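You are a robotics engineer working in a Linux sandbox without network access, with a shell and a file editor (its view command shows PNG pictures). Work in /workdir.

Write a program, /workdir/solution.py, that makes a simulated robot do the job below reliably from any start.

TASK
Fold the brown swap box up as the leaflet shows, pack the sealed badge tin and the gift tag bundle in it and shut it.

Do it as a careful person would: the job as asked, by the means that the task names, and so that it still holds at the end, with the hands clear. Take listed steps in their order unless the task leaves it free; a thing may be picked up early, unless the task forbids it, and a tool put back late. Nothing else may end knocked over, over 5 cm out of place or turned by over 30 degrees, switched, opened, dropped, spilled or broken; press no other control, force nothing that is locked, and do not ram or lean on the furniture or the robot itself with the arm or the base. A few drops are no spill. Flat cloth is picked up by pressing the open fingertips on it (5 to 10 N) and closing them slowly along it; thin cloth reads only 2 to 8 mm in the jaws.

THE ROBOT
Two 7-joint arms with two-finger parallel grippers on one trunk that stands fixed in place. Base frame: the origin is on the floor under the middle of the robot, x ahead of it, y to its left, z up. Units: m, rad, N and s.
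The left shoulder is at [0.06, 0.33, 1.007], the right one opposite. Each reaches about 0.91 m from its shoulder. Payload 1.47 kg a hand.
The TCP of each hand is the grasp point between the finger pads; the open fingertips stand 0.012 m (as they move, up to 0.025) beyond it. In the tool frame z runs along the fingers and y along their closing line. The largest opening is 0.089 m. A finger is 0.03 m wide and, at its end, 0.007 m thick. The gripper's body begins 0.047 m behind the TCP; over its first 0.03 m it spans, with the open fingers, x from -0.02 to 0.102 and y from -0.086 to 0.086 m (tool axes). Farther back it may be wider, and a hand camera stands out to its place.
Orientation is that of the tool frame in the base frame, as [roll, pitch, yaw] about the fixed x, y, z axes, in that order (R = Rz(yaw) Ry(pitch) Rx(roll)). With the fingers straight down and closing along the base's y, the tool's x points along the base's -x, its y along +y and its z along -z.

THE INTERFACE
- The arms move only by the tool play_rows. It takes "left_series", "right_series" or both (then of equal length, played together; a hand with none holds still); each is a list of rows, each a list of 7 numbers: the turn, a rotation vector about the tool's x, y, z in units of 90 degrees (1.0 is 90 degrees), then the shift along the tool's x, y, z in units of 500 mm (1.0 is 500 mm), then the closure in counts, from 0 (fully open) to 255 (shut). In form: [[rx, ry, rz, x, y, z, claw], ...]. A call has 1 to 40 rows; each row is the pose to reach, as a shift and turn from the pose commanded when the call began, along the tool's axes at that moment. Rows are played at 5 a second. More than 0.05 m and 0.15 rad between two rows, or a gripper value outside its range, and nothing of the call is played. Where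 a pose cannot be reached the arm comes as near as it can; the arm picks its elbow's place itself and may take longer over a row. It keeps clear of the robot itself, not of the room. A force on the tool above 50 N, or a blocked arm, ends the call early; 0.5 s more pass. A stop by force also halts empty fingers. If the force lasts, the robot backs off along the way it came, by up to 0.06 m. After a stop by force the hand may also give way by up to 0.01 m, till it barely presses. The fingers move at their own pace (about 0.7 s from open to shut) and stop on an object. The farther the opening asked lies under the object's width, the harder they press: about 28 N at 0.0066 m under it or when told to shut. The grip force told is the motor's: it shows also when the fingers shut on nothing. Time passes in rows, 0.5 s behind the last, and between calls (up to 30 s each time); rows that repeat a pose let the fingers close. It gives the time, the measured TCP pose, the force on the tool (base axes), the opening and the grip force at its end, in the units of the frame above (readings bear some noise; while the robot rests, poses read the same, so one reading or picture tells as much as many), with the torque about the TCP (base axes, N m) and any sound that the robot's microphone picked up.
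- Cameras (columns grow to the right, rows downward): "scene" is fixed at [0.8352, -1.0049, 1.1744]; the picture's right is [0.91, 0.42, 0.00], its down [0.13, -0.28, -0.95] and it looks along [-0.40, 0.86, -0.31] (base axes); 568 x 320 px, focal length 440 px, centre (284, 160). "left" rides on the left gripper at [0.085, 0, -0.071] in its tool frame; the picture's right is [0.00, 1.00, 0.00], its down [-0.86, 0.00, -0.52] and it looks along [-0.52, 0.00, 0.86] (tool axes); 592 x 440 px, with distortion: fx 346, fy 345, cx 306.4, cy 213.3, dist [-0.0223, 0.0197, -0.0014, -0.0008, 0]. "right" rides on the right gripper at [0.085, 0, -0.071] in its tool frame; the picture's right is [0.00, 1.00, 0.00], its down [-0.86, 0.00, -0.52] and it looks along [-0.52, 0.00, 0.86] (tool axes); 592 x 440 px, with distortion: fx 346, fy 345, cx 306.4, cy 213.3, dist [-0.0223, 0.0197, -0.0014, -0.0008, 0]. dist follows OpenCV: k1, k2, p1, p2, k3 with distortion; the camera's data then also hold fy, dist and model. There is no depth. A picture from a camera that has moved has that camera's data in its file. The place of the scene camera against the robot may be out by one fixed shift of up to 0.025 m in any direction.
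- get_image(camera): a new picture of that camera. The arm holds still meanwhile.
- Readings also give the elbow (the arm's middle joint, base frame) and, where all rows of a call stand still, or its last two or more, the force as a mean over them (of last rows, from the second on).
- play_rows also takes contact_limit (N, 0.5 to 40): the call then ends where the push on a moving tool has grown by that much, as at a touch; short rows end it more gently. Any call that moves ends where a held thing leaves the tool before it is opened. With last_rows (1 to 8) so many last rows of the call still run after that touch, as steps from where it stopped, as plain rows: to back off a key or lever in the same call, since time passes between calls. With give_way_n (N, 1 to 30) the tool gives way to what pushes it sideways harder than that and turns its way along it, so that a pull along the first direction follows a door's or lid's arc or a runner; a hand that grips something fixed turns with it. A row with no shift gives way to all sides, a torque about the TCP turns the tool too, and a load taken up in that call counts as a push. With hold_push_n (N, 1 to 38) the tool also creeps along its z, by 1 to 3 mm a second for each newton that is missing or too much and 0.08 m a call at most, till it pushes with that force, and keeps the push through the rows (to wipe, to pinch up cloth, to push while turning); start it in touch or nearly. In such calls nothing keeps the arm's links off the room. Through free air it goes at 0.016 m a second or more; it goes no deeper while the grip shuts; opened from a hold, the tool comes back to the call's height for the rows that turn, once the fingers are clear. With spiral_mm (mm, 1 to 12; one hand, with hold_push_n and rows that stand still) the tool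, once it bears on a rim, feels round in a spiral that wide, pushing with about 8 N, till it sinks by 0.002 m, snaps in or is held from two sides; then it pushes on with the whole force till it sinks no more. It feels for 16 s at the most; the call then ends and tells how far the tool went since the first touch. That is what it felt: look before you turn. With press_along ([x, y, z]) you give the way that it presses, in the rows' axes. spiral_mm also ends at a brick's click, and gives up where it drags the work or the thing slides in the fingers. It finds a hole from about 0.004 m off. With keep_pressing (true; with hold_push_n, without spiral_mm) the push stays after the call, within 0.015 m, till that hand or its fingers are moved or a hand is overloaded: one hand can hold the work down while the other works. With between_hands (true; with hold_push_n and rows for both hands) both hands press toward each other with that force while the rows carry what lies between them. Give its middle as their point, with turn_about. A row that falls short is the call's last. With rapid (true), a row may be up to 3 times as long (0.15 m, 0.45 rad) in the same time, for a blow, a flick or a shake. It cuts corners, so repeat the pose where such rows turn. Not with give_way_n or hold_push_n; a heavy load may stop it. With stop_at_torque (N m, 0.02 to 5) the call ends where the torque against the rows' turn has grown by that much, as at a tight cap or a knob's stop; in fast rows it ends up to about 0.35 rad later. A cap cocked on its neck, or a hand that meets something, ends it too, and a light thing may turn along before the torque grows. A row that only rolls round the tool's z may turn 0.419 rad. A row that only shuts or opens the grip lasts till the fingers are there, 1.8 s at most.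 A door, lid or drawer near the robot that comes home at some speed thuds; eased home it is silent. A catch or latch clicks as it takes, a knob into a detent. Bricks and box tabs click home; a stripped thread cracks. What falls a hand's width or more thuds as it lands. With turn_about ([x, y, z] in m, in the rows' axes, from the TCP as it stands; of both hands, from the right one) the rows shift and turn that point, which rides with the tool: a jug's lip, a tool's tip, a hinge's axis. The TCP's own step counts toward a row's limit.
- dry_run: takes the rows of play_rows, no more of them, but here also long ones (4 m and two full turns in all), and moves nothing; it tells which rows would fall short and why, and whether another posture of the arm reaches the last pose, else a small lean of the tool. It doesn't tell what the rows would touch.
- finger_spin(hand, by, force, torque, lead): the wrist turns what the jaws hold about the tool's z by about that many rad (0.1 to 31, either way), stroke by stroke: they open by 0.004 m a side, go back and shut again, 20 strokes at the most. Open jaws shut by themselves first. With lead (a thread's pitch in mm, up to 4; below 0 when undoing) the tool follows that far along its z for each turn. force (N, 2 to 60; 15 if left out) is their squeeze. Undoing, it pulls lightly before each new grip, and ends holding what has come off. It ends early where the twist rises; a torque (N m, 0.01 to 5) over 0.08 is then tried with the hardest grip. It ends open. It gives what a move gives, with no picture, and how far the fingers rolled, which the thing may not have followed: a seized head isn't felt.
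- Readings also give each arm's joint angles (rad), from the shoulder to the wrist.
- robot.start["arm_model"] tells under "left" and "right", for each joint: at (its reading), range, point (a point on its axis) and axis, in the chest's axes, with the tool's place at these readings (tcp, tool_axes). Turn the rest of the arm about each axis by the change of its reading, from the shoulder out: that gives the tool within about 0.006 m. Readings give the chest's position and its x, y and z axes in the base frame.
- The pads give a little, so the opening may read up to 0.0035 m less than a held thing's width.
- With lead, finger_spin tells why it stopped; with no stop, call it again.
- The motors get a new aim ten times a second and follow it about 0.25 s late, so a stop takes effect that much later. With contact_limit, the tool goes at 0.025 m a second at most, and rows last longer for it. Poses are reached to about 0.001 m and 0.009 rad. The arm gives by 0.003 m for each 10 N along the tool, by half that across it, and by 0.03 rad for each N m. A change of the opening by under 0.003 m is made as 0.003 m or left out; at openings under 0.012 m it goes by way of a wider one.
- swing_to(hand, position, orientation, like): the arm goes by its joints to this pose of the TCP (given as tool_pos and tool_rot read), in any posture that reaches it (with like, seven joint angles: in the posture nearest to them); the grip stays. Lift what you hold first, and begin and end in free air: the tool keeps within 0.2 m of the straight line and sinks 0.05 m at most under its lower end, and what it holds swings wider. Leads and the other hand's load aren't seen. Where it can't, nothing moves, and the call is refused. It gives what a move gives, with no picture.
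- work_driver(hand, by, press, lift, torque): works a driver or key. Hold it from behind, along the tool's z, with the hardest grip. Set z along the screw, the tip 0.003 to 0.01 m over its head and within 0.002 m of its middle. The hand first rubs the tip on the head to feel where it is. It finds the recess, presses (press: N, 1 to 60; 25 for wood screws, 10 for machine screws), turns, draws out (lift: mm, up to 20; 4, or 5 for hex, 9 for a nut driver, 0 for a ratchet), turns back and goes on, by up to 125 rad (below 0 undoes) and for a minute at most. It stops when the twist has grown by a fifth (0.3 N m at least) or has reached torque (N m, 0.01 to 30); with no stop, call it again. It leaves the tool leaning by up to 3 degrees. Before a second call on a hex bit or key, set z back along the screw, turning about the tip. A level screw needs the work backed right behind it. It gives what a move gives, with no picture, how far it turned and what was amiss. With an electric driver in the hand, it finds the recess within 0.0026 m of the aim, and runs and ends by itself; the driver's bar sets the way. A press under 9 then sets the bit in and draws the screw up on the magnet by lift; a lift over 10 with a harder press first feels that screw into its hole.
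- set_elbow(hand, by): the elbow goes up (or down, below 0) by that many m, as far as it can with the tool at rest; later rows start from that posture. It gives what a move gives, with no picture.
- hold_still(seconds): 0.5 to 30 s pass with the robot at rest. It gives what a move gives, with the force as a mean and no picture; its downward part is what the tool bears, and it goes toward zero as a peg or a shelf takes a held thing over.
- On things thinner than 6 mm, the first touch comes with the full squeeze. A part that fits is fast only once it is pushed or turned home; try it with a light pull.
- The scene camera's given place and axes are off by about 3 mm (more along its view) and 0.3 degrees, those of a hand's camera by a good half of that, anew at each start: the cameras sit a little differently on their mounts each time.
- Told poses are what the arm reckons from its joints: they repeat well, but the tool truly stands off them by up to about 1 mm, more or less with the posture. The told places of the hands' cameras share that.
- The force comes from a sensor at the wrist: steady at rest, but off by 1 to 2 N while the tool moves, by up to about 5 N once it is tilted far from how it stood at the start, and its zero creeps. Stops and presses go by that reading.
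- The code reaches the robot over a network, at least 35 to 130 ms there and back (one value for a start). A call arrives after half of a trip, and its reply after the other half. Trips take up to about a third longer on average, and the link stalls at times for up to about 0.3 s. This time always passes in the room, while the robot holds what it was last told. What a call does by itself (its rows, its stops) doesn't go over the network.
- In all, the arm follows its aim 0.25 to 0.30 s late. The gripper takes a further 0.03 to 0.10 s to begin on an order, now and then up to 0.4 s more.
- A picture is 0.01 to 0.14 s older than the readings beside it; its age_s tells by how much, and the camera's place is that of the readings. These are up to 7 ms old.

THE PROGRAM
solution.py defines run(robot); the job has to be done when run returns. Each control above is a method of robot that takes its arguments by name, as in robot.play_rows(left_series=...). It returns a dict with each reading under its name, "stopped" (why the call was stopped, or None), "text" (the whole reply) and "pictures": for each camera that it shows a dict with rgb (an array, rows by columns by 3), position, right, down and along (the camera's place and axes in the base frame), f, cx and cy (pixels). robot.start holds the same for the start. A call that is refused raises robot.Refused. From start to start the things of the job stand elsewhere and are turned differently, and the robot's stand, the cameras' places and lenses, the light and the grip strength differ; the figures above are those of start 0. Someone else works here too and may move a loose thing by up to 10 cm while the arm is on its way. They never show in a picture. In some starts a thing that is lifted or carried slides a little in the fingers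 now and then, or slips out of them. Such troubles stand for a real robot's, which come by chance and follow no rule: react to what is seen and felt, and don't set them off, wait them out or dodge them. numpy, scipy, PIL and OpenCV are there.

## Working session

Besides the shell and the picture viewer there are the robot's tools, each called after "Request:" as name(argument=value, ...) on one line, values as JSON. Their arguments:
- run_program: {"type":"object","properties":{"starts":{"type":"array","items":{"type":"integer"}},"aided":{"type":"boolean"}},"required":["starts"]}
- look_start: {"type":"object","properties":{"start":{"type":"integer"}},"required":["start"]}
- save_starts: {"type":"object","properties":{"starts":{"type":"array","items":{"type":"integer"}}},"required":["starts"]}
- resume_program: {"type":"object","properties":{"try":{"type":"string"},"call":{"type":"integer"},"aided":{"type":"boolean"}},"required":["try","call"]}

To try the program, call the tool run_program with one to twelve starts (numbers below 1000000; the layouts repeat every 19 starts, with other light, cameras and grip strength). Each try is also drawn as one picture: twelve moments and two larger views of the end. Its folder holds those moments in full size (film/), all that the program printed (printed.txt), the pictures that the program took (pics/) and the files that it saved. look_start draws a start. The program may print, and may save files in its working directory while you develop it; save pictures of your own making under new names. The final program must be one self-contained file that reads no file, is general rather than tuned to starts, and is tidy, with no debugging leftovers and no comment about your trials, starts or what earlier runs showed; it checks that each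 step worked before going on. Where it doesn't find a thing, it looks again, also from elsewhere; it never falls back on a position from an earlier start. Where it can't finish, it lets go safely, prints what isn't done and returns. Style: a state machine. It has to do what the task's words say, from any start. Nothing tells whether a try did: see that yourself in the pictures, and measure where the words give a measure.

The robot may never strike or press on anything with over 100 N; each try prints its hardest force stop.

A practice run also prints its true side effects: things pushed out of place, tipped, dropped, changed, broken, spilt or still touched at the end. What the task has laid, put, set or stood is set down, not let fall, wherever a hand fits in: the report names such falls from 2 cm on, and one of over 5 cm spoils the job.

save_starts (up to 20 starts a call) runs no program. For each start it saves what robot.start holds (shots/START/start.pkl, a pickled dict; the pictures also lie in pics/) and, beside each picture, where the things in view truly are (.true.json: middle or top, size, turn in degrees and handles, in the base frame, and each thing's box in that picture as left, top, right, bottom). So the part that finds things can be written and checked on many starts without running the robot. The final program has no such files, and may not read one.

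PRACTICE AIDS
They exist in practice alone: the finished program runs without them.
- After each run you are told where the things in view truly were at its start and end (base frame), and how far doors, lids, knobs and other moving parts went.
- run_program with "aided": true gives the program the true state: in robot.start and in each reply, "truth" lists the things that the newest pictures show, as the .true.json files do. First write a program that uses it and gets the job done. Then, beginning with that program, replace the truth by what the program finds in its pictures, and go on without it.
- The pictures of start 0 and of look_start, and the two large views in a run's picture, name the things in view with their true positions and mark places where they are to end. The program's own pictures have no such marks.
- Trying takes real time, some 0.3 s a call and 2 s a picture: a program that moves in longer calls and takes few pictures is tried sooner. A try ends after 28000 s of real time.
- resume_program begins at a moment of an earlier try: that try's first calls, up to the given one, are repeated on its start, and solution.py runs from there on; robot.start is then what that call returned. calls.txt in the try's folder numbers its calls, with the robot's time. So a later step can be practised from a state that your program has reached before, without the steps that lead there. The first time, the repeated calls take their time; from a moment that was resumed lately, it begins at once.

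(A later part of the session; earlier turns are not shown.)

Request:
run_program(starts=[120,202,248,234,251,253,212,252], aided=true)

```text
start 120: the program ran to its end; ended at 1076 s after 492 calls; force stops 0; side effects: none; picture: runs/104_start120/film.png
truly, at the start (base frame, m): brown swap box middle [0.553, -0.165, 0.737], turned -148.0 degrees; sealed badge tin middle [0.821, -0.133, 0.743], turned -95.0 degrees; brown swap box inside top [0.554, -0.166, 0.738], turned -148.0 degrees; gift tag bundle middle [0.563, 0.135, 0.743], turned 98.0 degrees; brown swap box right back ear middle [0.521, -0.299, 0.737], turned to 0.0 degrees (shut 90.0, open 0.0); brown swap box right side middle [0.47, -0.216, 0.737], turned to -0.0 degrees (shut 90.0, open 0.0); brown swap box right lid wing middle [0.581, -0.376, 0.737], turned to 0.0 degrees (shut 90.0, open 0.0); brown swap box back wall middle [0.605, -0.248, 0.737], turned to 0.0 degrees (shut 90.0, open 0.0); brown swap box right front ear middle [0.417, -0.131, 0.737], turned to -0.0 degrees (shut 90.0, open 0.0); brown swap box lid middle [0.654, -0.327, 0.737], turned to 0.0 degrees (shut 90.0, open 0.0); tape measure case middle [0.354, -0.099, 0.771], turned -30.0 degrees; brown swap box front wall middle [0.501, -0.081, 0.737], turned to -0.2 degrees (shut 90.0, open 0.0); brown swap box inner wall middle [0.475, -0.039, 0.737], turned to 0.0 degrees (shut 90.0, open 0.0); brown swap box wall top middle [0.488, -0.06, 0.737], turned to -0.0 degrees (shut 90.0, open 0.0); brown swap box left back ear middle [0.688, -0.196, 0.737], turned to 0.0 degrees (shut 90.0, open 0.0); brown swap box left front ear middle [0.584, -0.028, 0.737], turned to -0.0 degrees (shut 90.0, open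 0.0)
truly, at the end (base frame, m): brown swap box middle [0.536, -0.202, 0.737], turned -168.0 degrees; sealed badge tin middle [0.821, -0.133, 0.743], turned -95.0 degrees; brown swap box inside top [0.536, -0.204, 0.738], turned -168.0 degrees; gift tag bundle middle [0.563, 0.135, 0.743], turned 98.0 degrees; brown swap box right lid wing middle [0.488, -0.41, 0.737], turned to 0.1 degrees (shut 90.0, open 0.0); brown swap box right back ear middle [0.473, -0.315, 0.757], turned to -1.4 degrees (shut 90.0, open 0.0)
truly, parts that move: brown swap box right back ear turns from 90 (shut) to 0 (open) degrees: 0 at the start, -11.5 to 0.1 on the way, -1.4 at the end; brown swap box right side turns from 90 (shut) to 0 (open) degrees: -0 at the start, -0 to 140.6 on the way, 71.2 at the end; brown swap box right lid wing turns from 90 (shut) to 0 (open) degrees: 0 at the start, 0 to 0.1 on the way, 0.1 at the end; brown swap box back wall turns from 90 (shut) to 0 (open) degrees: 0 at the start, -0.1 to 0.1 on the way, -0 at the end; brown swap box right front ear turns from 90 (shut) to 0 (open) degrees: -0 at the start, -11.5 to 87.8 on the way, 83.1 at the end; brown swap box lid turns from 90 (shut) to 0 (open) degrees: 0 at the start, -0.1 to 0 on the way, 0 at the end; brown swap box front wall turns from 90 (shut) to 0 (open) degrees: -0.2 at the start, -0.2 to 54.9 on the way, 39.5 at the end; brown swap box inner wall turns from 90 (shut) to 0 (open) degrees: 0 at the start, 0 to 63.3 on the way, 29.3 at the end
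Trying to fold the back ears in: the box is not where it was
Trying to roll the inner wall in: the box does not look as it should
Trying to roll the inner wall in: the box has shifted under the hand that holds it
Trying to roll the inner wall in: the box has shifted under the hand that holds it
Trying to roll the inner wall in: the box does not look as it should
Trying to roll the inner wall in: the box has shifted under the hand that holds it
Trying to roll the inner wall in: the box does not look as it should
Trying to roll the inner wall in: the box has shifted under the hand that holds it
Trying to roll the inner wall in: the box does not look as it should
Not done: roll the inner wall in; press the tabs home; raise the back wall; fold the left wing; fold the right

start 202: the program ran to its end; ended at 1307 s after 616 calls; force stops 0; side effects: none; picture: runs/104_start202/film.png
truly, at the start (base frame, m): brown swap box middle [0.512, 0.02, 0.736], turned -29.0 degrees; sealed badge tin middle [0.753, 0.079, 0.743], turned 176.0 degrees; brown swap box inside top [0.513, 0.022, 0.738], turned -29.0 degrees; gift tag bundle middle [0.495, 0.319, 0.743], turned -7.0 degrees; brown swap box inner wall middle [0.44, -0.109, 0.736], turned to 0.0 degrees (shut 90.0, open 0.0); brown swap box wall top middle [0.452, -0.087, 0.736], turned to 0.0 degrees (shut 90.0, open 0.0); brown swap box front wall middle [0.464, -0.065, 0.736], turned to -0.0 degrees (shut 90.0, open 0.0); brown swap box right front ear middle [0.549, -0.115, 0.736], turned to -0.0 degrees (shut 90.0, open 0.0); brown swap box left front ear middle [0.378, -0.02, 0.736], turned to -0.0 degrees (shut 90.0, open 0.0); brown swap box right side middle [0.598, -0.027,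 0.736], turned to 0.0 degrees (shut 90.0, open 0.0); brown swap box left side middle [0.426, 0.068, 0.736], turned to 0.0 degrees (shut 90.0, open 0.0); tape measure case middle [0.319, 0.077, 0.771], turned -30.0 degrees; brown swap box left back ear middle [0.474, 0.153, 0.736], turned to 0.0 degrees (shut 90.0, open 0.0); brown swap box left lid wing middle [0.529, 0.233, 0.736], turned to 0.0 degrees (shut 90.0, open 0.0); brown swap box back wall middle [0.56, 0.106, 0.736], turned to -0.0 degrees (shut 90.0, open 0.0); brown swap box right back ear middle [0.645, 0.058, 0.736], turned to 0.0 degrees (shut 90.0, open 0.0)
truly, at the end (base frame, m): brown swap box middle [0.561, 0.128, 0.736], turned 22.0 degrees; brown swap box inside top [0.561, 0.13, 0.738], turned 22.0 degrees
truly, parts that move: brown swap box inner wall turns from 90 (shut) to 0 (open) degrees: 0 at the start, 0 to 128.1 on the way, 94.9 at the end; brown swap box wall top turns from 90 (shut) to 0 (open) degrees: 0 at the start, -0.5 to 85.9 on the way, 84.1 at the end; brown swap box front wall turns from 90 (shut) to 0 (open) degrees: -0 at the start, -0.1 to 90.7 on the way, 89.3 at the end; brown swap box right front ear turns from 90 (shut) to 0 (open) degrees: -0 at the start, -8.1 to 90.9 on the way, 89.5 at the end; brown swap box left front ear turns from 90 (shut) to 0 (open) degrees: -0 at the start, -15.5 to 90.9 on the way, 89.5 at the end; brown swap box right side turns from 90 (shut) to 0 (open) degrees: 0 at the start, 0 to 139.1 on the way, 89.3 at the end; brown swap box left side turns from 90 (shut) to 0 (open) degrees: 0 at the start, 0 to 142.6 on the way, 89.3 at the end; brown swap box left back ear turns from 90 (shut) to 0 (open) degrees: 0 at the start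, -15.5 to 94.3 on the way, 89.4 at the end
The box is folded, packed and shut.

start 248: the program ran to its end; ended at 1409 s after 670 calls; force stops 0; side effects: none; picture: runs/104_start248/film.png
truly, at the start (base frame, m): brown swap box middle [0.546, 0.045, 0.737], turned -35.0 degrees; sealed badge tin middle [0.757, -0.054, 0.743], turned 149.0 degrees; brown swap box inside top [0.547, 0.047, 0.738], turned -35.0 degrees; gift tag bundle middle [0.573, 0.302, 0.746], turned -123.0 degrees; brown swap box left back ear middle [0.521, 0.181, 0.737], turned to 0.0 degrees (shut 90.0, open 0.0); brown swap box left lid wing middle [0.585, 0.255, 0.736], turned to -0.0 degrees (shut 90.0, open 0.0); brown swap box inner wall middle [0.461, -0.076, 0.737], turned to 0.0 degrees (shut 90.0, open 0.0); brown swap box wall top middle [0.475, -0.056, 0.737], turned to 0.0 degrees (shut 90.0, open 0.0); brown swap box front wall middle [0.489, -0.035, 0.737], turned to -0.0 degrees (shut 90.0, open 0.0); brown swap box left side middle [0.465, 0.101, 0.737], turned to -0.0 degrees (shut 90.0, open 0.0); tape measure case middle [0.319, 0.007, 0.771], turned -30.0 degrees; brown swap box right front ear middle [0.568, -0.093, 0.736], turned to 0.0 degrees (shut 90.0, open 0.0); brown swap box left front ear middle [0.408, 0.019, 0.737], turned to -0.0 degrees (shut 90.0, open 0.0); brown swap box lid middle [0.655, 0.202, 0.737], turned to -0.0 degrees (shut 90.0, open 0.0); brown swap box back wall middle [0.602, 0.126, 0.737], turned to 0.0 degrees (shut 90.0, open 0.0); brown swap box right side middle [0.626, -0.011, 0.736], turned to 0.0 degrees (shut 90.0, open 0.0)
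truly, at the end (base frame, m): brown swap box middle [0.574, -0.065, 0.736], turned 21.0 degrees; brown swap box inside top [0.574, -0.064, 0.738], turned 21.0 degrees
truly, parts that move: brown swap box left back ear turns from 90 (shut) to 0 (open) degrees: 0 at the start, -14.5 to 106.2 on the way, 89.3 at the end; brown swap box left lid wing turns from 90 (shut) to 0 (open) degrees: -0 at the start, -0 to 164.3 on the way, 89.1 at the end; brown swap box inner wall turns from 90 (shut) to 0 (open) degrees: 0 at the start, 0 to 114.5 on the way, 90.6 at the end; brown swap box wall top turns from 90 (shut) to 0 (open) degrees: 0 at the start, 0 to 89 on the way, 88.4 at the end; brown swap box front wall turns from 90 (shut) to 0 (open) degrees: -0 at the start, -0.1 to 90.7 on the way, 89.3 at the end; brown swap box left side turns from 90 (shut) to 0 (open) degrees: -0 at the start, -0 to 142.1 on the way, 89.1 at the end; brown swap box right front ear turns from 90 (shut) to 0 (open) degrees: 0 at the start, -7.8 to 91 on the way, 89.5 at the end; brown swap box left front ear turns from 90 (shut) to 0 (open) degrees: -0 at the start, -14.5 to 92.6 on the way, 89.5 at the end
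The box is folded, packed and shut.

start 234: the program ran to its end; ended at 1422 s after 665 calls; force stops 1, the hardest at 50 N; side effects: none; picture: runs/104_start234/film.png
truly, at the start (base frame, m): brown swap box middle [0.553, -0.165, 0.737], turned -148.0 degrees; sealed badge tin middle [0.821, -0.133, 0.743], turned -95.0 degrees; brown swap box inside top [0.554, -0.166, 0.738], turned -148.0 degrees; gift tag bundle middle [0.563, 0.135, 0.743], turned 98.0 degrees; brown swap box right back ear middle [0.521, -0.299, 0.737], turned to 0.0 degrees (shut 90.0, open 0.0); brown swap box right side middle [0.47, -0.216, 0.737], turned to -0.0 degrees (shut 90.0, open 0.0); brown swap box right lid wing middle [0.581, -0.376, 0.737], turned to 0.0 degrees (shut 90.0, open 0.0); brown swap box right front ear middle [0.417, -0.131, 0.737], turned to -0.0 degrees (shut 90.0, open 0.0); brown swap box back wall middle [0.605, -0.248, 0.737], turned to 0.0 degrees (shut 90.0, open 0.0); tape measure case middle [0.354, -0.099, 0.771], turned -30.0 degrees; brown swap box lid middle [0.654, -0.327, 0.737], turned to 0.0 degrees (shut 90.0, open 0.0); brown swap box front wall middle [0.501, -0.081, 0.737], turned to -0.2 degrees (shut 90.0, open 0.0); brown swap box wall top middle [0.488, -0.06, 0.737], turned to -0.0 degrees (shut 90.0, open 0.0); brown swap box inner wall middle [0.475, -0.039, 0.737], turned to 0.0 degrees (shut 90.0, open 0.0); brown swap box left back ear middle [0.688, -0.196, 0.737], turned to 0.0 degrees (shut 90.0, open 0.0); brown swap box left side middle [0.637, -0.113, 0.737], turned to -0.0 degrees (shut 90.0, open 0.0)
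truly, at the end (base frame, m): brown swap box inside top [0.61, -0.099, 0.738], turned 168.0 degrees
truly, parts that move: brown swap box right back ear turns from 90 (shut) to 0 (open) degrees: 0 at the start, -11.5 to 97.6 on the way, 89.4 at the end; brown swap box right side turns from 90 (shut) to 0 (open) degrees: -0 at the start, -0 to 140.6 on the way, 89.3 at the end; brown swap box right lid wing turns from 90 (shut) to 0 (open) degrees: 0 at the start, -0.3 to 172 on the way, 93 at the end; brown swap box right front ear turns from 90 (shut) to 0 (open) degrees: -0 at the start, -11.5 to 90.9 on the way, 89.5 at the end; brown swap box back wall turns from 90 (shut) to 0 (open) degrees: 0 at the start, -1.2 to 90.6 on the way, 88.9 at the end; brown swap box lid turns from 90 (shut) to 0 (open) degrees: 0 at the start, -0.4 to 93.2 on the way, 93.2 at the end; brown swap box front wall turns from 90 (shut) to 0 (open) degrees: -0.2 at the start, -0.2 to 90.7 on the way, 89.3 at the end; brown swap box wall top turns from 90 (shut) to 0 (open) degrees: -0 at the start, -0 to 86.4 on the way, 84.7 at the end
Trying to roll the inner wall in: stopped in row 3 (right hand): the force on the tool passed its limit at 50 
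Trying to pack the tags: stopped in row 8 (left hand): the held thing left the tool; the commanded pose is now
Trying to pack the tin: stopped in row 1 (right hand): the held thing left the tool; the commanded pose is now
The box is folded, packed and shut.

start 251: the program ran to its end; ended at 1341 s after 646 calls; force stops 0; side effects: none; picture: runs/104_start251/film.png
truly, at the start (base frame, m): brown swap box middle [0.5, -0.249, 0.737], turned 116.0 degrees; sealed badge tin middle [0.474, -0.531, 0.743], turned 149.0 degrees; brown swap box inside top [0.499, -0.25, 0.738], turned 116.0 degrees; gift tag bundle middle [0.523, -0.057, 0.743], turned 17.0 degrees; felt pen middle [0.544, -0.616, 0.86], turned -90.0 degrees; felt pen middle [0.535, -0.668, 0.86], turned -90.0 degrees; brown swap box right front ear middle [0.547, -0.117, 0.737], turned to -0.0 degrees (shut 90.0, open 0.0); brown swap box right side middle [0.457, -0.161, 0.737], turned to -0.0 degrees (shut 90.0, open 0.0); felt pen middle [0.596, -0.626, 0.86], turned -90.0 degrees; tape measure case middle [0.28, -0.121, 0.771], turned -75.0 degrees; felt pen middle [0.587, -0.677, 0.86], turned -90.0 degrees; brown swap box right back ear middle [0.369, -0.204, 0.737], turned to 0.0 degrees (shut 90.0, open 0.0); black caddy cup middle [0.565, -0.647, 0.827], turned -90.0 degrees; brown swap box front wall middle [0.588, -0.206, 0.737], turned to -0.2 degrees (shut 90.0, open 0.0); brown swap box wall top middle [0.611, -0.195, 0.737], turned to -0.0 degrees (shut 90.0, open 0.0); felt pen middle [0.651, -0.645, 0.86], turned -90.0 degrees
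truly, at the end (base frame, m): brown swap box inside top [0.534, -0.112, 0.738], turned 169.0 degrees; felt pen middle [0.544, -0.616, 0.86], turned -90.0 degrees; felt pen middle [0.535, -0.668, 0.86], turned -90.0 degrees; felt pen middle [0.596, -0.626, 0.86], turned -90.0 degrees; black caddy cup middle [0.565, -0.647, 0.827], turned -90.0 degrees; felt pen middle [0.587, -0.677, 0.86], turned -90.0 degrees; black caddy cup middle [0.537, -0.753, 0.827], turned -90.0 degrees; felt pen middle [0.651, -0.645, 0.86], turned -90.0 degrees; felt pen middle [0.641, -0.697, 0.86], turned -90.0 degrees; turning tool caddy basket middle [0.604, -0.714, 0.804], turned to -0.0 degrees (shut 0.0, open 360.0)
truly, parts that move: brown swap box right front ear turns from 90 (shut) to 0 (open) degrees: -0 at the start, -15.6 to 91 on the way, 89.5 at the end; brown swap box right side turns from 90 (shut) to 0 (open) degrees: -0 at the start, -0 to 142.5 on the way, 89.5 at the end; brown swap box right back ear turns from 90 (shut) to 0 (open) degrees: 0 at the start, -15.6 to 98.4 on the way, 89.4 at the end; brown swap box front wall turns from 90 (shut) to 0 (open) degrees: -0.2 at the start, -0.2 to 90.7 on the way, 89.3 at the end; brown swap box wall top turns from 90 (shut) to 0 (open) degrees: -0 at the start, -0.6 to 86.5 on the way, 84.6 at the end; brown swap box left lid wing turns from 90 (shut) to 0 (open) degrees: 0 at the start, 0 to 170.5 on the way, 93.3 at the end; brown swap box left back ear turns from 90 (shut) to 0 (open) degrees: 0 at the start, -9.3 to 91.7 on the way, 89.5 at the end; brown swap box lid turns from 90 (shut) to 0 (open) degrees: 0 at the start, -0.4 to 93.9 on the way, 93.9 at the end
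The box is folded, packed and shut.

start 253: the program ran to its end; ended at 1397 s after 652 calls; force stops 0; side effects: none; picture: runs/104_start253/film.png
truly, at the start (base frame, m): brown swap box middle [0.553, -0.165, 0.737], turned -148.0 degrees; sealed badge tin middle [0.821, -0.133, 0.743], turned -95.0 degrees; brown swap box inside top [0.554, -0.166, 0.738], turned -148.0 degrees; gift tag bundle middle [0.563, 0.135, 0.743], turned 98.0 degrees; tape measure case middle [0.354, -0.099, 0.771], turned -30.0 degrees; brown swap box inner wall middle [0.475, -0.039, 0.737], turned to 0.0 degrees (shut 90.0, open 0.0); brown swap box right side middle [0.47, -0.216, 0.737], turned to -0.0 degrees (shut 90.0, open 0.0); brown swap box wall top middle [0.488, -0.06, 0.737], turned to -0.0 degrees (shut 90.0, open 0.0); brown swap box right front ear middle [0.417, -0.131, 0.737], turned to -0.0 degrees (shut 90.0, open 0.0); brown swap box left front ear middle [0.584, -0.028, 0.737], turned to -0.0 degrees (shut 90.0, open 0.0); brown swap box front wall middle [0.501, -0.081, 0.737], turned to -0.2 degrees (shut 90.0, open 0.0); brown swap box right back ear middle [0.521, -0.299, 0.737], turned to 0.0 degrees (shut 90.0, open 0.0); brown swap box back wall middle [0.605, -0.248, 0.737], turned to 0.0 degrees (shut 90.0, open 0.0); brown swap box right lid wing middle [0.581, -0.376, 0.737], turned to 0.0 degrees (shut 90.0, open 0.0); brown swap box left side middle [0.637, -0.113, 0.737], turned to -0.0 degrees (shut 90.0, open 0.0); brown swap box lid middle [0.654, -0.327, 0.737], turned to 0.0 degrees (shut 90.0, open 0.0)
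truly, at the end (base frame, m): brown swap box inside top [0.595, -0.094, 0.738], turned 168.0 degrees
truly, parts that move: brown swap box inner wall turns from 90 (shut) to 0 (open) degrees: 0 at the start, 0 to 122.7 on the way, 93.8 at the end; brown swap box right side turns from 90 (shut) to 0 (open) degrees: -0 at the start, -0 to 141.8 on the way, 89.2 at the end; brown swap box wall top turns from 90 (shut) to 0 (open) degrees: -0 at the start, -0 to 86.7 on the way, 85.2 at the end; brown swap box right front ear turns from 90 (shut) to 0 (open) degrees: -0 at the start, -13.8 to 90.9 on the way, 89.5 at the end; brown swap box left front ear turns from 90 (shut) to 0 (open) degrees: -0 at the start, -6.9 to 90.9 on the way, 89.5 at the end; brown swap box front wall turns from 90 (shut) to 0 (open) degrees: -0.2 at the start, -0.2 to 90.7 on the way, 89.3 at the end; brown swap box right back ear turns from 90 (shut) to 0 (open) degrees: 0 at the start, -13.8 to 96.6 on the way, 89.3 at the end; brown swap box back wall turns from 90 (shut) to 0 (open) degrees: 0 at the start, -1.3 to 90.6 on the way, 87.4 at the end
The try to shut the lid did not hold.
The box is folded, packed and shut.

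start 212: the program ran to its end; ended at 1379 s after 644 calls; force stops 0; side effects: none; picture: runs/104_start212/film.png
truly, at the start (base frame, m): brown swap box middle [0.555, 0.085, 0.736], turned -27.0 degrees; sealed badge tin middle [0.729, -0.003, 0.743], turned 113.0 degrees; brown swap box inside top [0.556, 0.087, 0.738], turned -27.0 degrees; gift tag bundle middle [0.5, 0.278, 0.745], turned 62.0 degrees; brown swap box inner wall middle [0.487, -0.046, 0.736], turned to -0.0 degrees (shut 90.0, open 0.0); brown swap box left lid wing middle [0.567, 0.298, 0.736], turned to -0.0 degrees (shut 90.0, open 0.0); brown swap box wall top middle [0.499, -0.024, 0.736], turned to -0.0 degrees (shut 90.0, open 0.0); brown swap box left back ear middle [0.514, 0.217, 0.736], turned to -0.0 degrees (shut 90.0, open 0.0); brown swap box front wall middle [0.51, -0.002, 0.736], turned to -0.0 degrees (shut 90.0, open 0.0); tape measure case middle [0.354, 0.042, 0.771], turned -30.0 degrees; brown swap box right front ear middle [0.596, -0.049, 0.736], turned to -0.0 degrees (shut 90.0, open 0.0); brown swap box left front ear middle [0.422, 0.041, 0.736], turned to -0.0 degrees (shut 90.0, open 0.0); brown swap box lid middle [0.644, 0.255, 0.736], turned to 0.0 degrees (shut 90.0, open 0.0); brown swap box left side middle [0.468, 0.13, 0.736], turned to -0.0 degrees (shut 90.0, open 0.0); brown swap box back wall middle [0.601, 0.172, 0.736], turned to -0.0 degrees (shut 90.0, open 0.0); brown swap box lid flap middle [0.685, 0.333, 0.736], turned to 0.0 degrees (shut 90.0, open 0.0)
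truly, at the end (base frame, m): brown swap box inside top [0.499, 0.058, 0.738], turned 15.0 degrees
truly, parts that move: brown swap box inner wall turns from 90 (shut) to 0 (open) degrees: -0 at the start, -0 to 131.1 on the way, 94.5 at the end; brown swap box left lid wing turns from 90 (shut) to 0 (open) degrees: -0 at the start, -0 to 163.2 on the way, 90 at the end; brown swap box wall top turns from 90 (shut) to 0 (open) degrees: -0 at the start, -0.6 to 86.1 on the way, 84.5 at the end; brown swap box left back ear turns from 90 (shut) to 0 (open) degrees: -0 at the start, -15.2 to 96.3 on the way, 89.4 at the end; brown swap box front wall turns from 90 (shut) to 0 (open) degrees: -0 at the start, -0.1 to 90.7 on the way, 89.3 at the end; brown swap box right front ear turns from 90 (shut) to 0 (open) degrees: -0 at the start, -7.2 to 90.9 on the way, 89.5 at the end; brown swap box left front ear turns from 90 (shut) to 0 (open) degrees: -0 at the start, -15.2 to 90.9 on the way, 89.5 at the end; brown swap box lid turns from 90 (shut) to 0 (open) degrees: 0 at the start, -0.4 to 94.1 on the way, 94.1 at the end
The box is folded, packed and shut.

start 252: the program ran to its end; ended at 1449 s after 668 calls; force stops 0; side effects: none; picture: runs/104_start252/film.png
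truly, at the start (base frame, m): brown swap box middle [0.606, 0.158, 0.736], turned -22.0 degrees; sealed badge tin middle [0.838, -0.064, 0.743], turned 157.0 degrees; brown swap box inside top [0.606, 0.159, 0.738], turned -22.0 degrees; gift tag bundle middle [0.639, 0.344, 0.746], turned 30.0 degrees; brown swap box left back ear middle [0.551, 0.284, 0.737], turned to 0.0 degrees (shut 90.0, open 0.0); brown swap box left lid wing middle [0.595, 0.371, 0.736], turned to 0.0 degrees (shut 90.0, open 0.0); brown swap box left side middle [0.514, 0.194, 0.736], turned to 0.0 degrees (shut 90.0, open 0.0); brown swap box back wall middle [0.642, 0.249, 0.736], turned to -0.0 degrees (shut 90.0, open 0.0); brown swap box lid middle [0.676, 0.336, 0.736], turned to 0.0 degrees (shut 90.0, open 0.0); brown swap box lid flap middle [0.709, 0.418, 0.736], turned to 0.0 degrees (shut 90.0, open 0.0); brown swap box left front ear middle [0.478, 0.1, 0.736], turned to 0.0 degrees (shut 90.0, open 0.0); tape measure case middle [0.389, 0.077, 0.771], turned -30.0 degrees; brown swap box right lid wing middle [0.759, 0.306, 0.736], turned to 0.0 degrees (shut 90.0, open 0.0); brown swap box right back ear middle [0.733, 0.212, 0.736], turned to 0.0 degrees (shut 90.0, open 0.0); brown swap box front wall middle [0.57, 0.066, 0.736], turned to -0.0 degrees (shut 90.0, open 0.0); brown swap box right side middle [0.697, 0.122, 0.736], turned to -0.0 degrees (shut 90.0, open 0.0)
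truly, at the end (base frame, m): brown swap box inside top [0.574, 0.087, 0.738], turned 15.0 degrees
truly, parts that move: brown swap box left back ear turns from 90 (shut) to 0 (open) degrees: 0 at the start, -16.2 to 95.6 on the way, 89.4 at the end; brown swap box left lid wing turns from 90 (shut) to 0 (open) degrees: 0 at the start, 0 to 172 on the way, 93 at the end; brown swap box left side turns from 90 (shut) to 0 (open) degrees: 0 at the start, 0 to 142.6 on the way, 89.3 at the end; brown swap box back wall turns from 90 (shut) to 0 (open) degrees: -0 at the start, -1.3 to 90.6 on the way, 87.2 at the end; brown swap box lid turns from 90 (shut) to 0 (open) degrees: 0 at the start, -0.4 to 94.2 on the way, 94.2 at the end; brown swap box lid flap turns from 90 (shut) to 0 (open) degrees: 0 at the start, -1.2 to 96 on the way, 85.4 at the end; brown swap box left front ear turns from 90 (shut) to 0 (open) degrees: 0 at the start, -16.3 to 90.9 on the way, 89.5 at the end; brown swap box right lid wing turns from 90 (shut) to 0 (open) degrees: 0 at the start, 0 to 168.1 on the way, 93 at the end
The box is folded, packed and shut.
```

```bash
cd /workdir/dev; ls; wc -l src/*.py; cat build.sh b.sh; cat ../runs/104_start120/log.txt | cut -c1-220 | head -150
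```

```text
b.sh
base.py
build.sh
c120.py
debug.py
ds.pkl
e1.py
e10.py
e11.py
e12.py
e13.py
e14.py
e15.py
e16.py
e17.py
e18.py
e19.py
e2.py
e20.py
e21.py
e22.py
e23.py
e24.py
e25.py
e26.py
e27.py
e28.py
e29.py
e3.py
e30.py
e31.py
e32.py
e33.py
e34.py
e35.py
e36.py
e37.py
e38.py
e39.py
e4.py
e40.py
e41.py
e42.py
e43.py
e44.py
e5.py
e6.py
e7.py
e8.py
e9.py
ed.py
f1.py
f10.py
f10_0.pkl
f10_1.pkl
f11.py
f12.py
f13.py
f2.py
f3.py
f4.py
f4_0.pkl
f4_1.pkl
f5.py
f6.py
f6_0.pkl
f6_1.pkl
f7.py
f8.py
f9.py
fin.py
kin.py
lab.py
last.sh
lay.py
lin
log.txt
mem.py
mk.sh
mkds.py
mock.py
mock2.py
mock3.py
ms.py
mv3.py
off.py
r120.py
r24.pkl
rep.py
rn0.pkl
rn1.pkl
ro.pkl
show.py
sk.py
src
src_068
src_072
src_078
src_079
src_083
src_085
src_090
src_094
src_097
src_098
src_099
t1.py
t10.py
t11.py
t12.py
t13.py
t14.py
t15.py
t16.py
t17.py
t18.py
t19.py
t2.py
t20.py
t21.py
t22.py
t23.py
t24.py
t25.py
t26.py
t27.py
t28.py
t3.py
t30.py
t31.py
t32.py
t33.py
t4.py
t40.py
t41.py
t42.py
t43.py
t44.py
t45.py
t5.py
t6.py
t7.py
t8.py
t9.py
v.py
vis.py
x1.py
x2.py
x3.py
x50.py
x90.py
x92.py
x98.py
    74 src/p0_head.py
   110 src/p1_box.py
   263 src/p2_vision.py
   146 src/p3_room.py
   252 src/p4_arm.py
   171 src/p5_plan.py
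   456 src/p6_moves.py
   425 src/p7_bench.py
   488 src/p8_job.py
  2385 total
#!/bin/bash
# build.sh [debug]
cd /workdir/dev
cat src/p*.py > ../solution.py
[ "$1" = debug ] && cat debug.py >> ../solution.py
python3 -m py_compile ../solution.py && wc -l ../solution.py
#!/bin/bash
# b.sh ["python config line"] [experiment file]
cd /workdir/dev
cat src/p*.py > ../solution.py
python3 - "$1" "$2" <<'P'
import sys
s=open('debug.py').read().replace('#CONFIG',sys.argv[1])
if sys.argv[2]: s=s.replace('#EXPERIMENT',open(sys.argv[2]).read())
open('../solution.py','a').write(s)
P
python3 -m py_compile ../solution.py && wc -l ../solution.py
[9]     via left [0.24 0.05 1.05] direct cost 15 -> 2 
[15] survey m=0.95 (0.552,-0.164,212) [ 0.6 -1.2]
[15]   drag (0.552,-0.164,212) -> (0.540,-0.170,180)
[16]     via left [0.31 0.11 1.06] direct cost 4 -> 2 
[38]   see l7+r8 m=0.88 err(1.7,-1.6,-0.0)
[38]   drag (0.540,-0.170,187) -> (0.540,-0.170,180)
[39]     via left [0.32 0.13 1.06] direct cost 19 -> 2 
[61]   see l9+r10 m=0.90 err(1.5,-1.2,-0.2)
[61] == fold the left side up  t=150
[62]     via left [0.3  0.1  1.06] direct cost 41 -> 2 
[68]     l down [0, 0, 1] off(2,-2,-0)
[71]   see r12 m=0.95 err(1.9,-0.5,-0.2)
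[75]     r touch [0, 1, 4] off(2,-1,-0)
[83]     edge S-=28 off(-1,-3,2)
[87]   see r13 m=0.94 err(1.9,-0.3,-0.3)
[92]     r sweep [-4, 1, 10] S-=139 FE-=-8 BE-=-8
[93]     r return [0, 0, 0] S-=71 FE-=-1 BE-=-1
[104]   see l14+r15 m=0.90 err(1.7,-1.0,-0.1) S- 73/71
[104] == fold the right side up  t=240
[112]   see l17 m=0.95 err(1.3,-1.6,-0.2)
[116]     l touch [0, 0, 1] off(2,-2,-0)
[125]     edge S+=26 off(16,-4,3)
[129]   see l18 m=0.89 err(2.4,-0.8,-0.3)
[134]     l sweep [6, -3, 10] S+=141 FE+=-12 BE+=-12 off(2,-1,-0)
[135]     l return [0, 0, 0] S+=71 FE+=-0 BE+=-0 off(2,-1,-0)
[146]   see l19+r20 m=0.98 err(2.2,-0.9,-0.4) S+ 72/71
[146] == fold the front ears in  t=320
[149]    agreement 0.79
[151]     r down [0, 0, 1] off(2,-1,-0)
[154]   see l22 m=0.96 err(2.2,-0.9,-0.4)
[159]     l sweep [1, 0, 0] S-=65 FE-=82 off(2,-1,-0)
[160]     l leave [0, 0, 0] off(3,-1,-0)
[165]     l sweep [0, 0, 0] S+=61 FE+=83 off(3,-1,-0)
[166]     l leave [0, 0, 0] off(3,-1,-0)
[177]   see l23+r24 m=0.85 err(2.3,-1.1,-0.2) S+ 74/61 FE- 81/82 FE+ 80/83
[177] == fold the back ears in  t=389
[178]     via left [0.3  0.1  1.06] direct cost 41 -> 2 
[182]    agreement 0.25
Trying to fold the back ears in: the box is not where it was
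[182] == recover off(2,-1,-0)
[188]   see l26+r27 m=0.91 err(2.1,-0.9,-0.2) S+ 80/61 BE- -1/-1 BE+ 1/-0
[188] == fold the back ears in  t=414
[189]     via left [0.3  0.1  1.06] direct cost 41 -> 2 
[195]     l down [0, 0, 1] off(2,-1,-0)
[198]   see r29 m=0.95 err(-0.5,-1.0,-1.1) S- 73/65 S+ 82/61
[203]     r sweep [0, 0, 0] BE-=77
[209]     r sweep [0, 0, 0] off(26,16,-16)
[210]     r leave [-1, 0, 0] off(26,16,-16)
[221]   see l30+r31 m=0.87 err(1.6,-1.2,-0.0) S+ 87/59 BE- 78/77 BE+ 80/-2
[221]   slide (0.570,-0.155,192) -> (0.555,-0.125,180)
[222]     via left [0.28 0.08 1.06] direct cost 34 -> 2 
[229]     l grip [-1, 0, 3] S+=86
[230]     pinch 2.8 
[240]   see l33+r34 m=0.94 err(2.0,-0.7,-0.2) S+ 89/72 BE+ 80/-1
[240] == raise the front wall  t=532
[243]    agreement 0.87
[245]     r down [0, 0, 0] S+=72 off(2,-1,-0)
[248]   see l36 m=0.86 err(2.3,-1.0,-0.3) S+ 90/72 BE+ 80/-1
[252]     l touch [0, 0, 1] off(3,-1,-0)
[261]     edge IW=32 off(6,-4,-0)
[265]   see l37 m=0.82 err(2.6,-0.4,-0.0) S+ 90/72 BE+ 80/-1
[270]     l grip [-1, 0, 0] FW=9 WT=6 IW=48 off(3,-0,-0)
[271]     pinch 3.2 off(3,-0,-1)
[272]     l swing [-3, 4, -8] FW=55 WT=-0 IW=25 off(3,1,-1)
[273]     l leave [0, -1, -1] FW=41 off(3,1,-1)
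[284]   see l38+r39 m=0.92 err(1.7,-0.9,-0.3) S+ 91/71 BE+ 80/-1 FW 40/40 IW 24/26
[284] == roll the inner wall in  t=615
[288]     r down [0, 0, 2] S-=90 FE-=87 BE-=84 off(3,-0,-0)
[289]     press 10 dz -9.1 Fz 4 off(3,-0,-0)
[291]   see l41 m=0.89 err(1.9,0.5,-0.3) S+ 92/71 BE+ 90/-1
[296]     l raise [0, -1, 0] S-=72 FE-=82 BE-=77 FW=44 IW=28 off(6,-51,-2)
[297]     l bend [0, -1, 0] FW=41 off(3,-78,-3)
[298]     l leave [0, -1, 0] off(3,-78,-3)
[302]   see l42 m=-0.66 err(3.2,-77.7,-3.2) S- 93/72 S+ 92/71 BE- 90/77 BE+ 90/-1 FW 51/41 WT 24/0
Trying to roll the inner wall in: the box does not look as it should
[302] == recover off(3,-78,-3)
[311]   see l43+r44 m=0.93 err(1.5,-0.8,-0.3) S+ 92/71 BE+ 80/-1
[311]   slide (0.565,-0.204,184) -> (0.495,-0.140,187)
[312]     via left [0.27 0.07 1.06] direct cost 41 -> 2 
[319]     l grip [0, -1, 3] S+=91 FE+=88
[320]     pinch 2.8 
[330]   see l46+r47 m=0.92 err(0.9,-0.7,-0.3) S+ 94/72 BE+ 80/-1
[330] == roll the inner wall in  t=724
[334]     r down [0, 0, 1] S-=91 S+=72 FE-=87 FE+=83 BE-=82 off(5,1,-1)
[335]     press 10 dz -9.4 Fz 5 off(6,1,-1)
[337]   see l49 m=0.73 err(0.9,0.3,-0.7) S+ 92/71 BE- 90/74 BE+ 90/-1
Trying to roll the inner wall in: the box has shifted under the hand that holds it
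[337] == recover S-=72 FE-=82 BE-=74
[346]   see l50+r51 m=0.93 err(0.9,-1.5,-0.4) S+ 94/71 BE+ 90/-1
[346] == roll the inner wall in  t=755
[350]     r down [1, 0, 2] S-=89 FE-=85 BE-=77 off(5,1,-1)
[351]     press 10 dz -9.2 Fz 4 S-=92 FE-=89 off(8,1,-0)
[353]   see l53 m=0.78 err(0.7,-0.8,-0.7) S+ 92/71 BE- 90/72 BE+ 90/-1
[358]     l raise [-1, 0, 0] S-=71 FE-=82 BE-=72 off(1,-59,-1)
[359]     l bend [0, 0, 0] off(-2,-77,-1)
[360]     l leave [-1, 0, 0] off(-2,-77,-1)
[364]   see l54 m=0.79 err(-1.1,-1.4,-0.8) S+ 92/71 BE- 90/72 BE+ 90/-1 FW 27/41 WT 24/0
Trying to roll the inner wall in: the box has shifted under the hand that holds it
[364] == recover 
[373]   see l55+r56 m=0.89 err(-1.4,-1.0,-0.9) S+ 94/71 BE- 89/72 BE+ 90/-1 FW 30/41 WT 24/0 IW 20/29
[373] == roll the inner wall in  t=816
[377]     r down [0, 0, 1] S-=90 FE-=87 BE-=78 off(6,2,-1)
[378]     press 10 dz -9.7 Fz 6 off(8,2,-1)
[380]   see l58 m=-0.54 err(10.9,2.5,-1.0) S- 92/72 S+ 92/71 BE- 90/72 BE+ 90/-1 FW 30/39 WT 24/0 IW 20/29
Trying to roll the inner wall in: the box does not look as it should
[380] == recover S-=72 FE-=82 BE-=72 off(11,3,-1)
[390]   see l59+r60 m=0.90 err(-1.1,-1.3,-1.0) S+ 93/71 BE- 90/68 BE+ 90/-1 FW 29/39 WT 24/0 IW 19/29
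[390] == roll the inner wall in  t=850
[395]     r down [0, 0, 2] S-=92 FE-=88 off(3,2,-2)
[396]     press 10 dz -9.4 Fz 5 off(5,2,-2)
[398]   see l62 m=0.78 err(-1.8,-1.8,-1.4) S- 79/71 S+ 92/71 BE- 90/68 BE+ 90/-1 FW 27/39 WT 24/0 IW 21/29
[403]     l raise [0, -1, 0] S-=71 FE-=82 BE-=68 off(-2,-58,-1)
[404]     l bend [0, -1, 0] off(-5,-77,-1)
[405]     l leave [-1, -1, 0] off(-5,-77,-1)
[409]   see l63 m=0.72 err(-3.9,-44.6,-0.4) S- 81/71 S+ 90/71 BE- 90/68 BE+ 90/-1 FW 83/41 WT 24/0
Trying to roll the inner wall in: the box has shifted under the hand that holds it
[409] == recover off(-4,-45,-0)
[415]     via left [0.25 0.06 1.05] direct cost 9 -> 2 
[419]   see l64+r65 m=0.87 err(-1.2,-1.4,-0.9) S+ 94/71 BE- 89/68 BE+ 90/-1 FW 32/41 WT 24/0 IW 17/29
[419]   slide (0.563,-0.269,192) -> (0.495,-0.140,187)
[422]    agreement 0.77
[425]     r grip [0, 0, 0] S-=77
[426]     pinch 2.8 
[436]   see r67+l68 m=0.86 err(0.6,-1.2,-0.4) S+ 95/71 BE- 88/68 BE+ 90/-1 WT 24/0 IW 13/29
[436] == roll the inner wall in  t=954
[441]     r down [1, 0, 2] S-=91 FE-=87 BE-=75 off(6,1,-0)
[442]     press 10 dz -11.6 Fz 0 S-=72 FE-=82 BE-=72 off(7,1,-0)
[444]   see l70 m=-0.58 err(7.4,0.9,-0.3) S- 92/71 S+ 92/71 BE- 90/70 BE+ 90/-1 WT 24/0 IW 13/29
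Trying to roll the inner wall in: the box does not look as it should
[444] == recover off(7,1,-0)
[453]   see l71+r72 m=0.90 err(0.0,-1.1,-0.3) S+ 93/71 BE- 91/68 BE+ 90/-1 WT 24/0 IW 13/29
[453] == roll the inner wall in  t=992
[457]     r down [0, 0, 1] S-=90 FE-=86 off(5,1,-1)
[458]     press 10 dz -12.3 Fz -0 S-=72 FE-=82 off(6,1,-1)
[460]   see l74 m=0.79 err(-1.0,-1.8,-1.2) S+ 93/71 BE- 90/72 BE+ 90/-1 FW 31/39 WT 24/0 IW 17/29
[465]     l raise [-1, -1, 0] off(-2,-58,-1)
[466]     l bend [-1, 0, 0] off(-2,-78,-0)
[467]     l leave [-1, -1, 0] off(-2,-78,-0)
[471]   see l75 m=0.75 err(-1.6,-1.5,-0.6) S+ 93/71 BE- 90/71 BE+ 90/-1 FW 28/41 WT 24/0
Trying to roll the inner wall in: the box has shifted under the hand that holds it
[471] == recover off(-2,-1,-1)
[480]   see l76+r77 m=0.91 err(-1.0,-1.8,-0.6) S+ 93/71 BE- 89/71 BE+ 90/-1 FW 31/41 WT 24/0 IW 18/29
[480] == roll the inner wall in  t=1048
[484]     r down [0, 0, 1] S-=90 FE-=86 BE-=77 off(3,1,-1)
[485]     press 10 dz -8.8 Fz 5 off(4,1,-1)
[487]   see l79 m=-0.56 err(8.6,1.8,-2.4) S- 92/72 S+ 92/71 BE- 90/71 BE+ 90/-1 FW 31/40 WT 24/0 IW 18/29
Trying to roll the inner wall in: the box does not look as it should
[487] == recover S-=72 FE-=82 BE-=71 off(9,2,-2)
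[489] == finish S-=69 BE-=67 off(11,2,-3)
Not done: roll the inner wall in; press the tabs home; raise the back wall; fold the left wing; fold the right wing; fold the flap; pack the tags; pack the tin; shut the lid.
```

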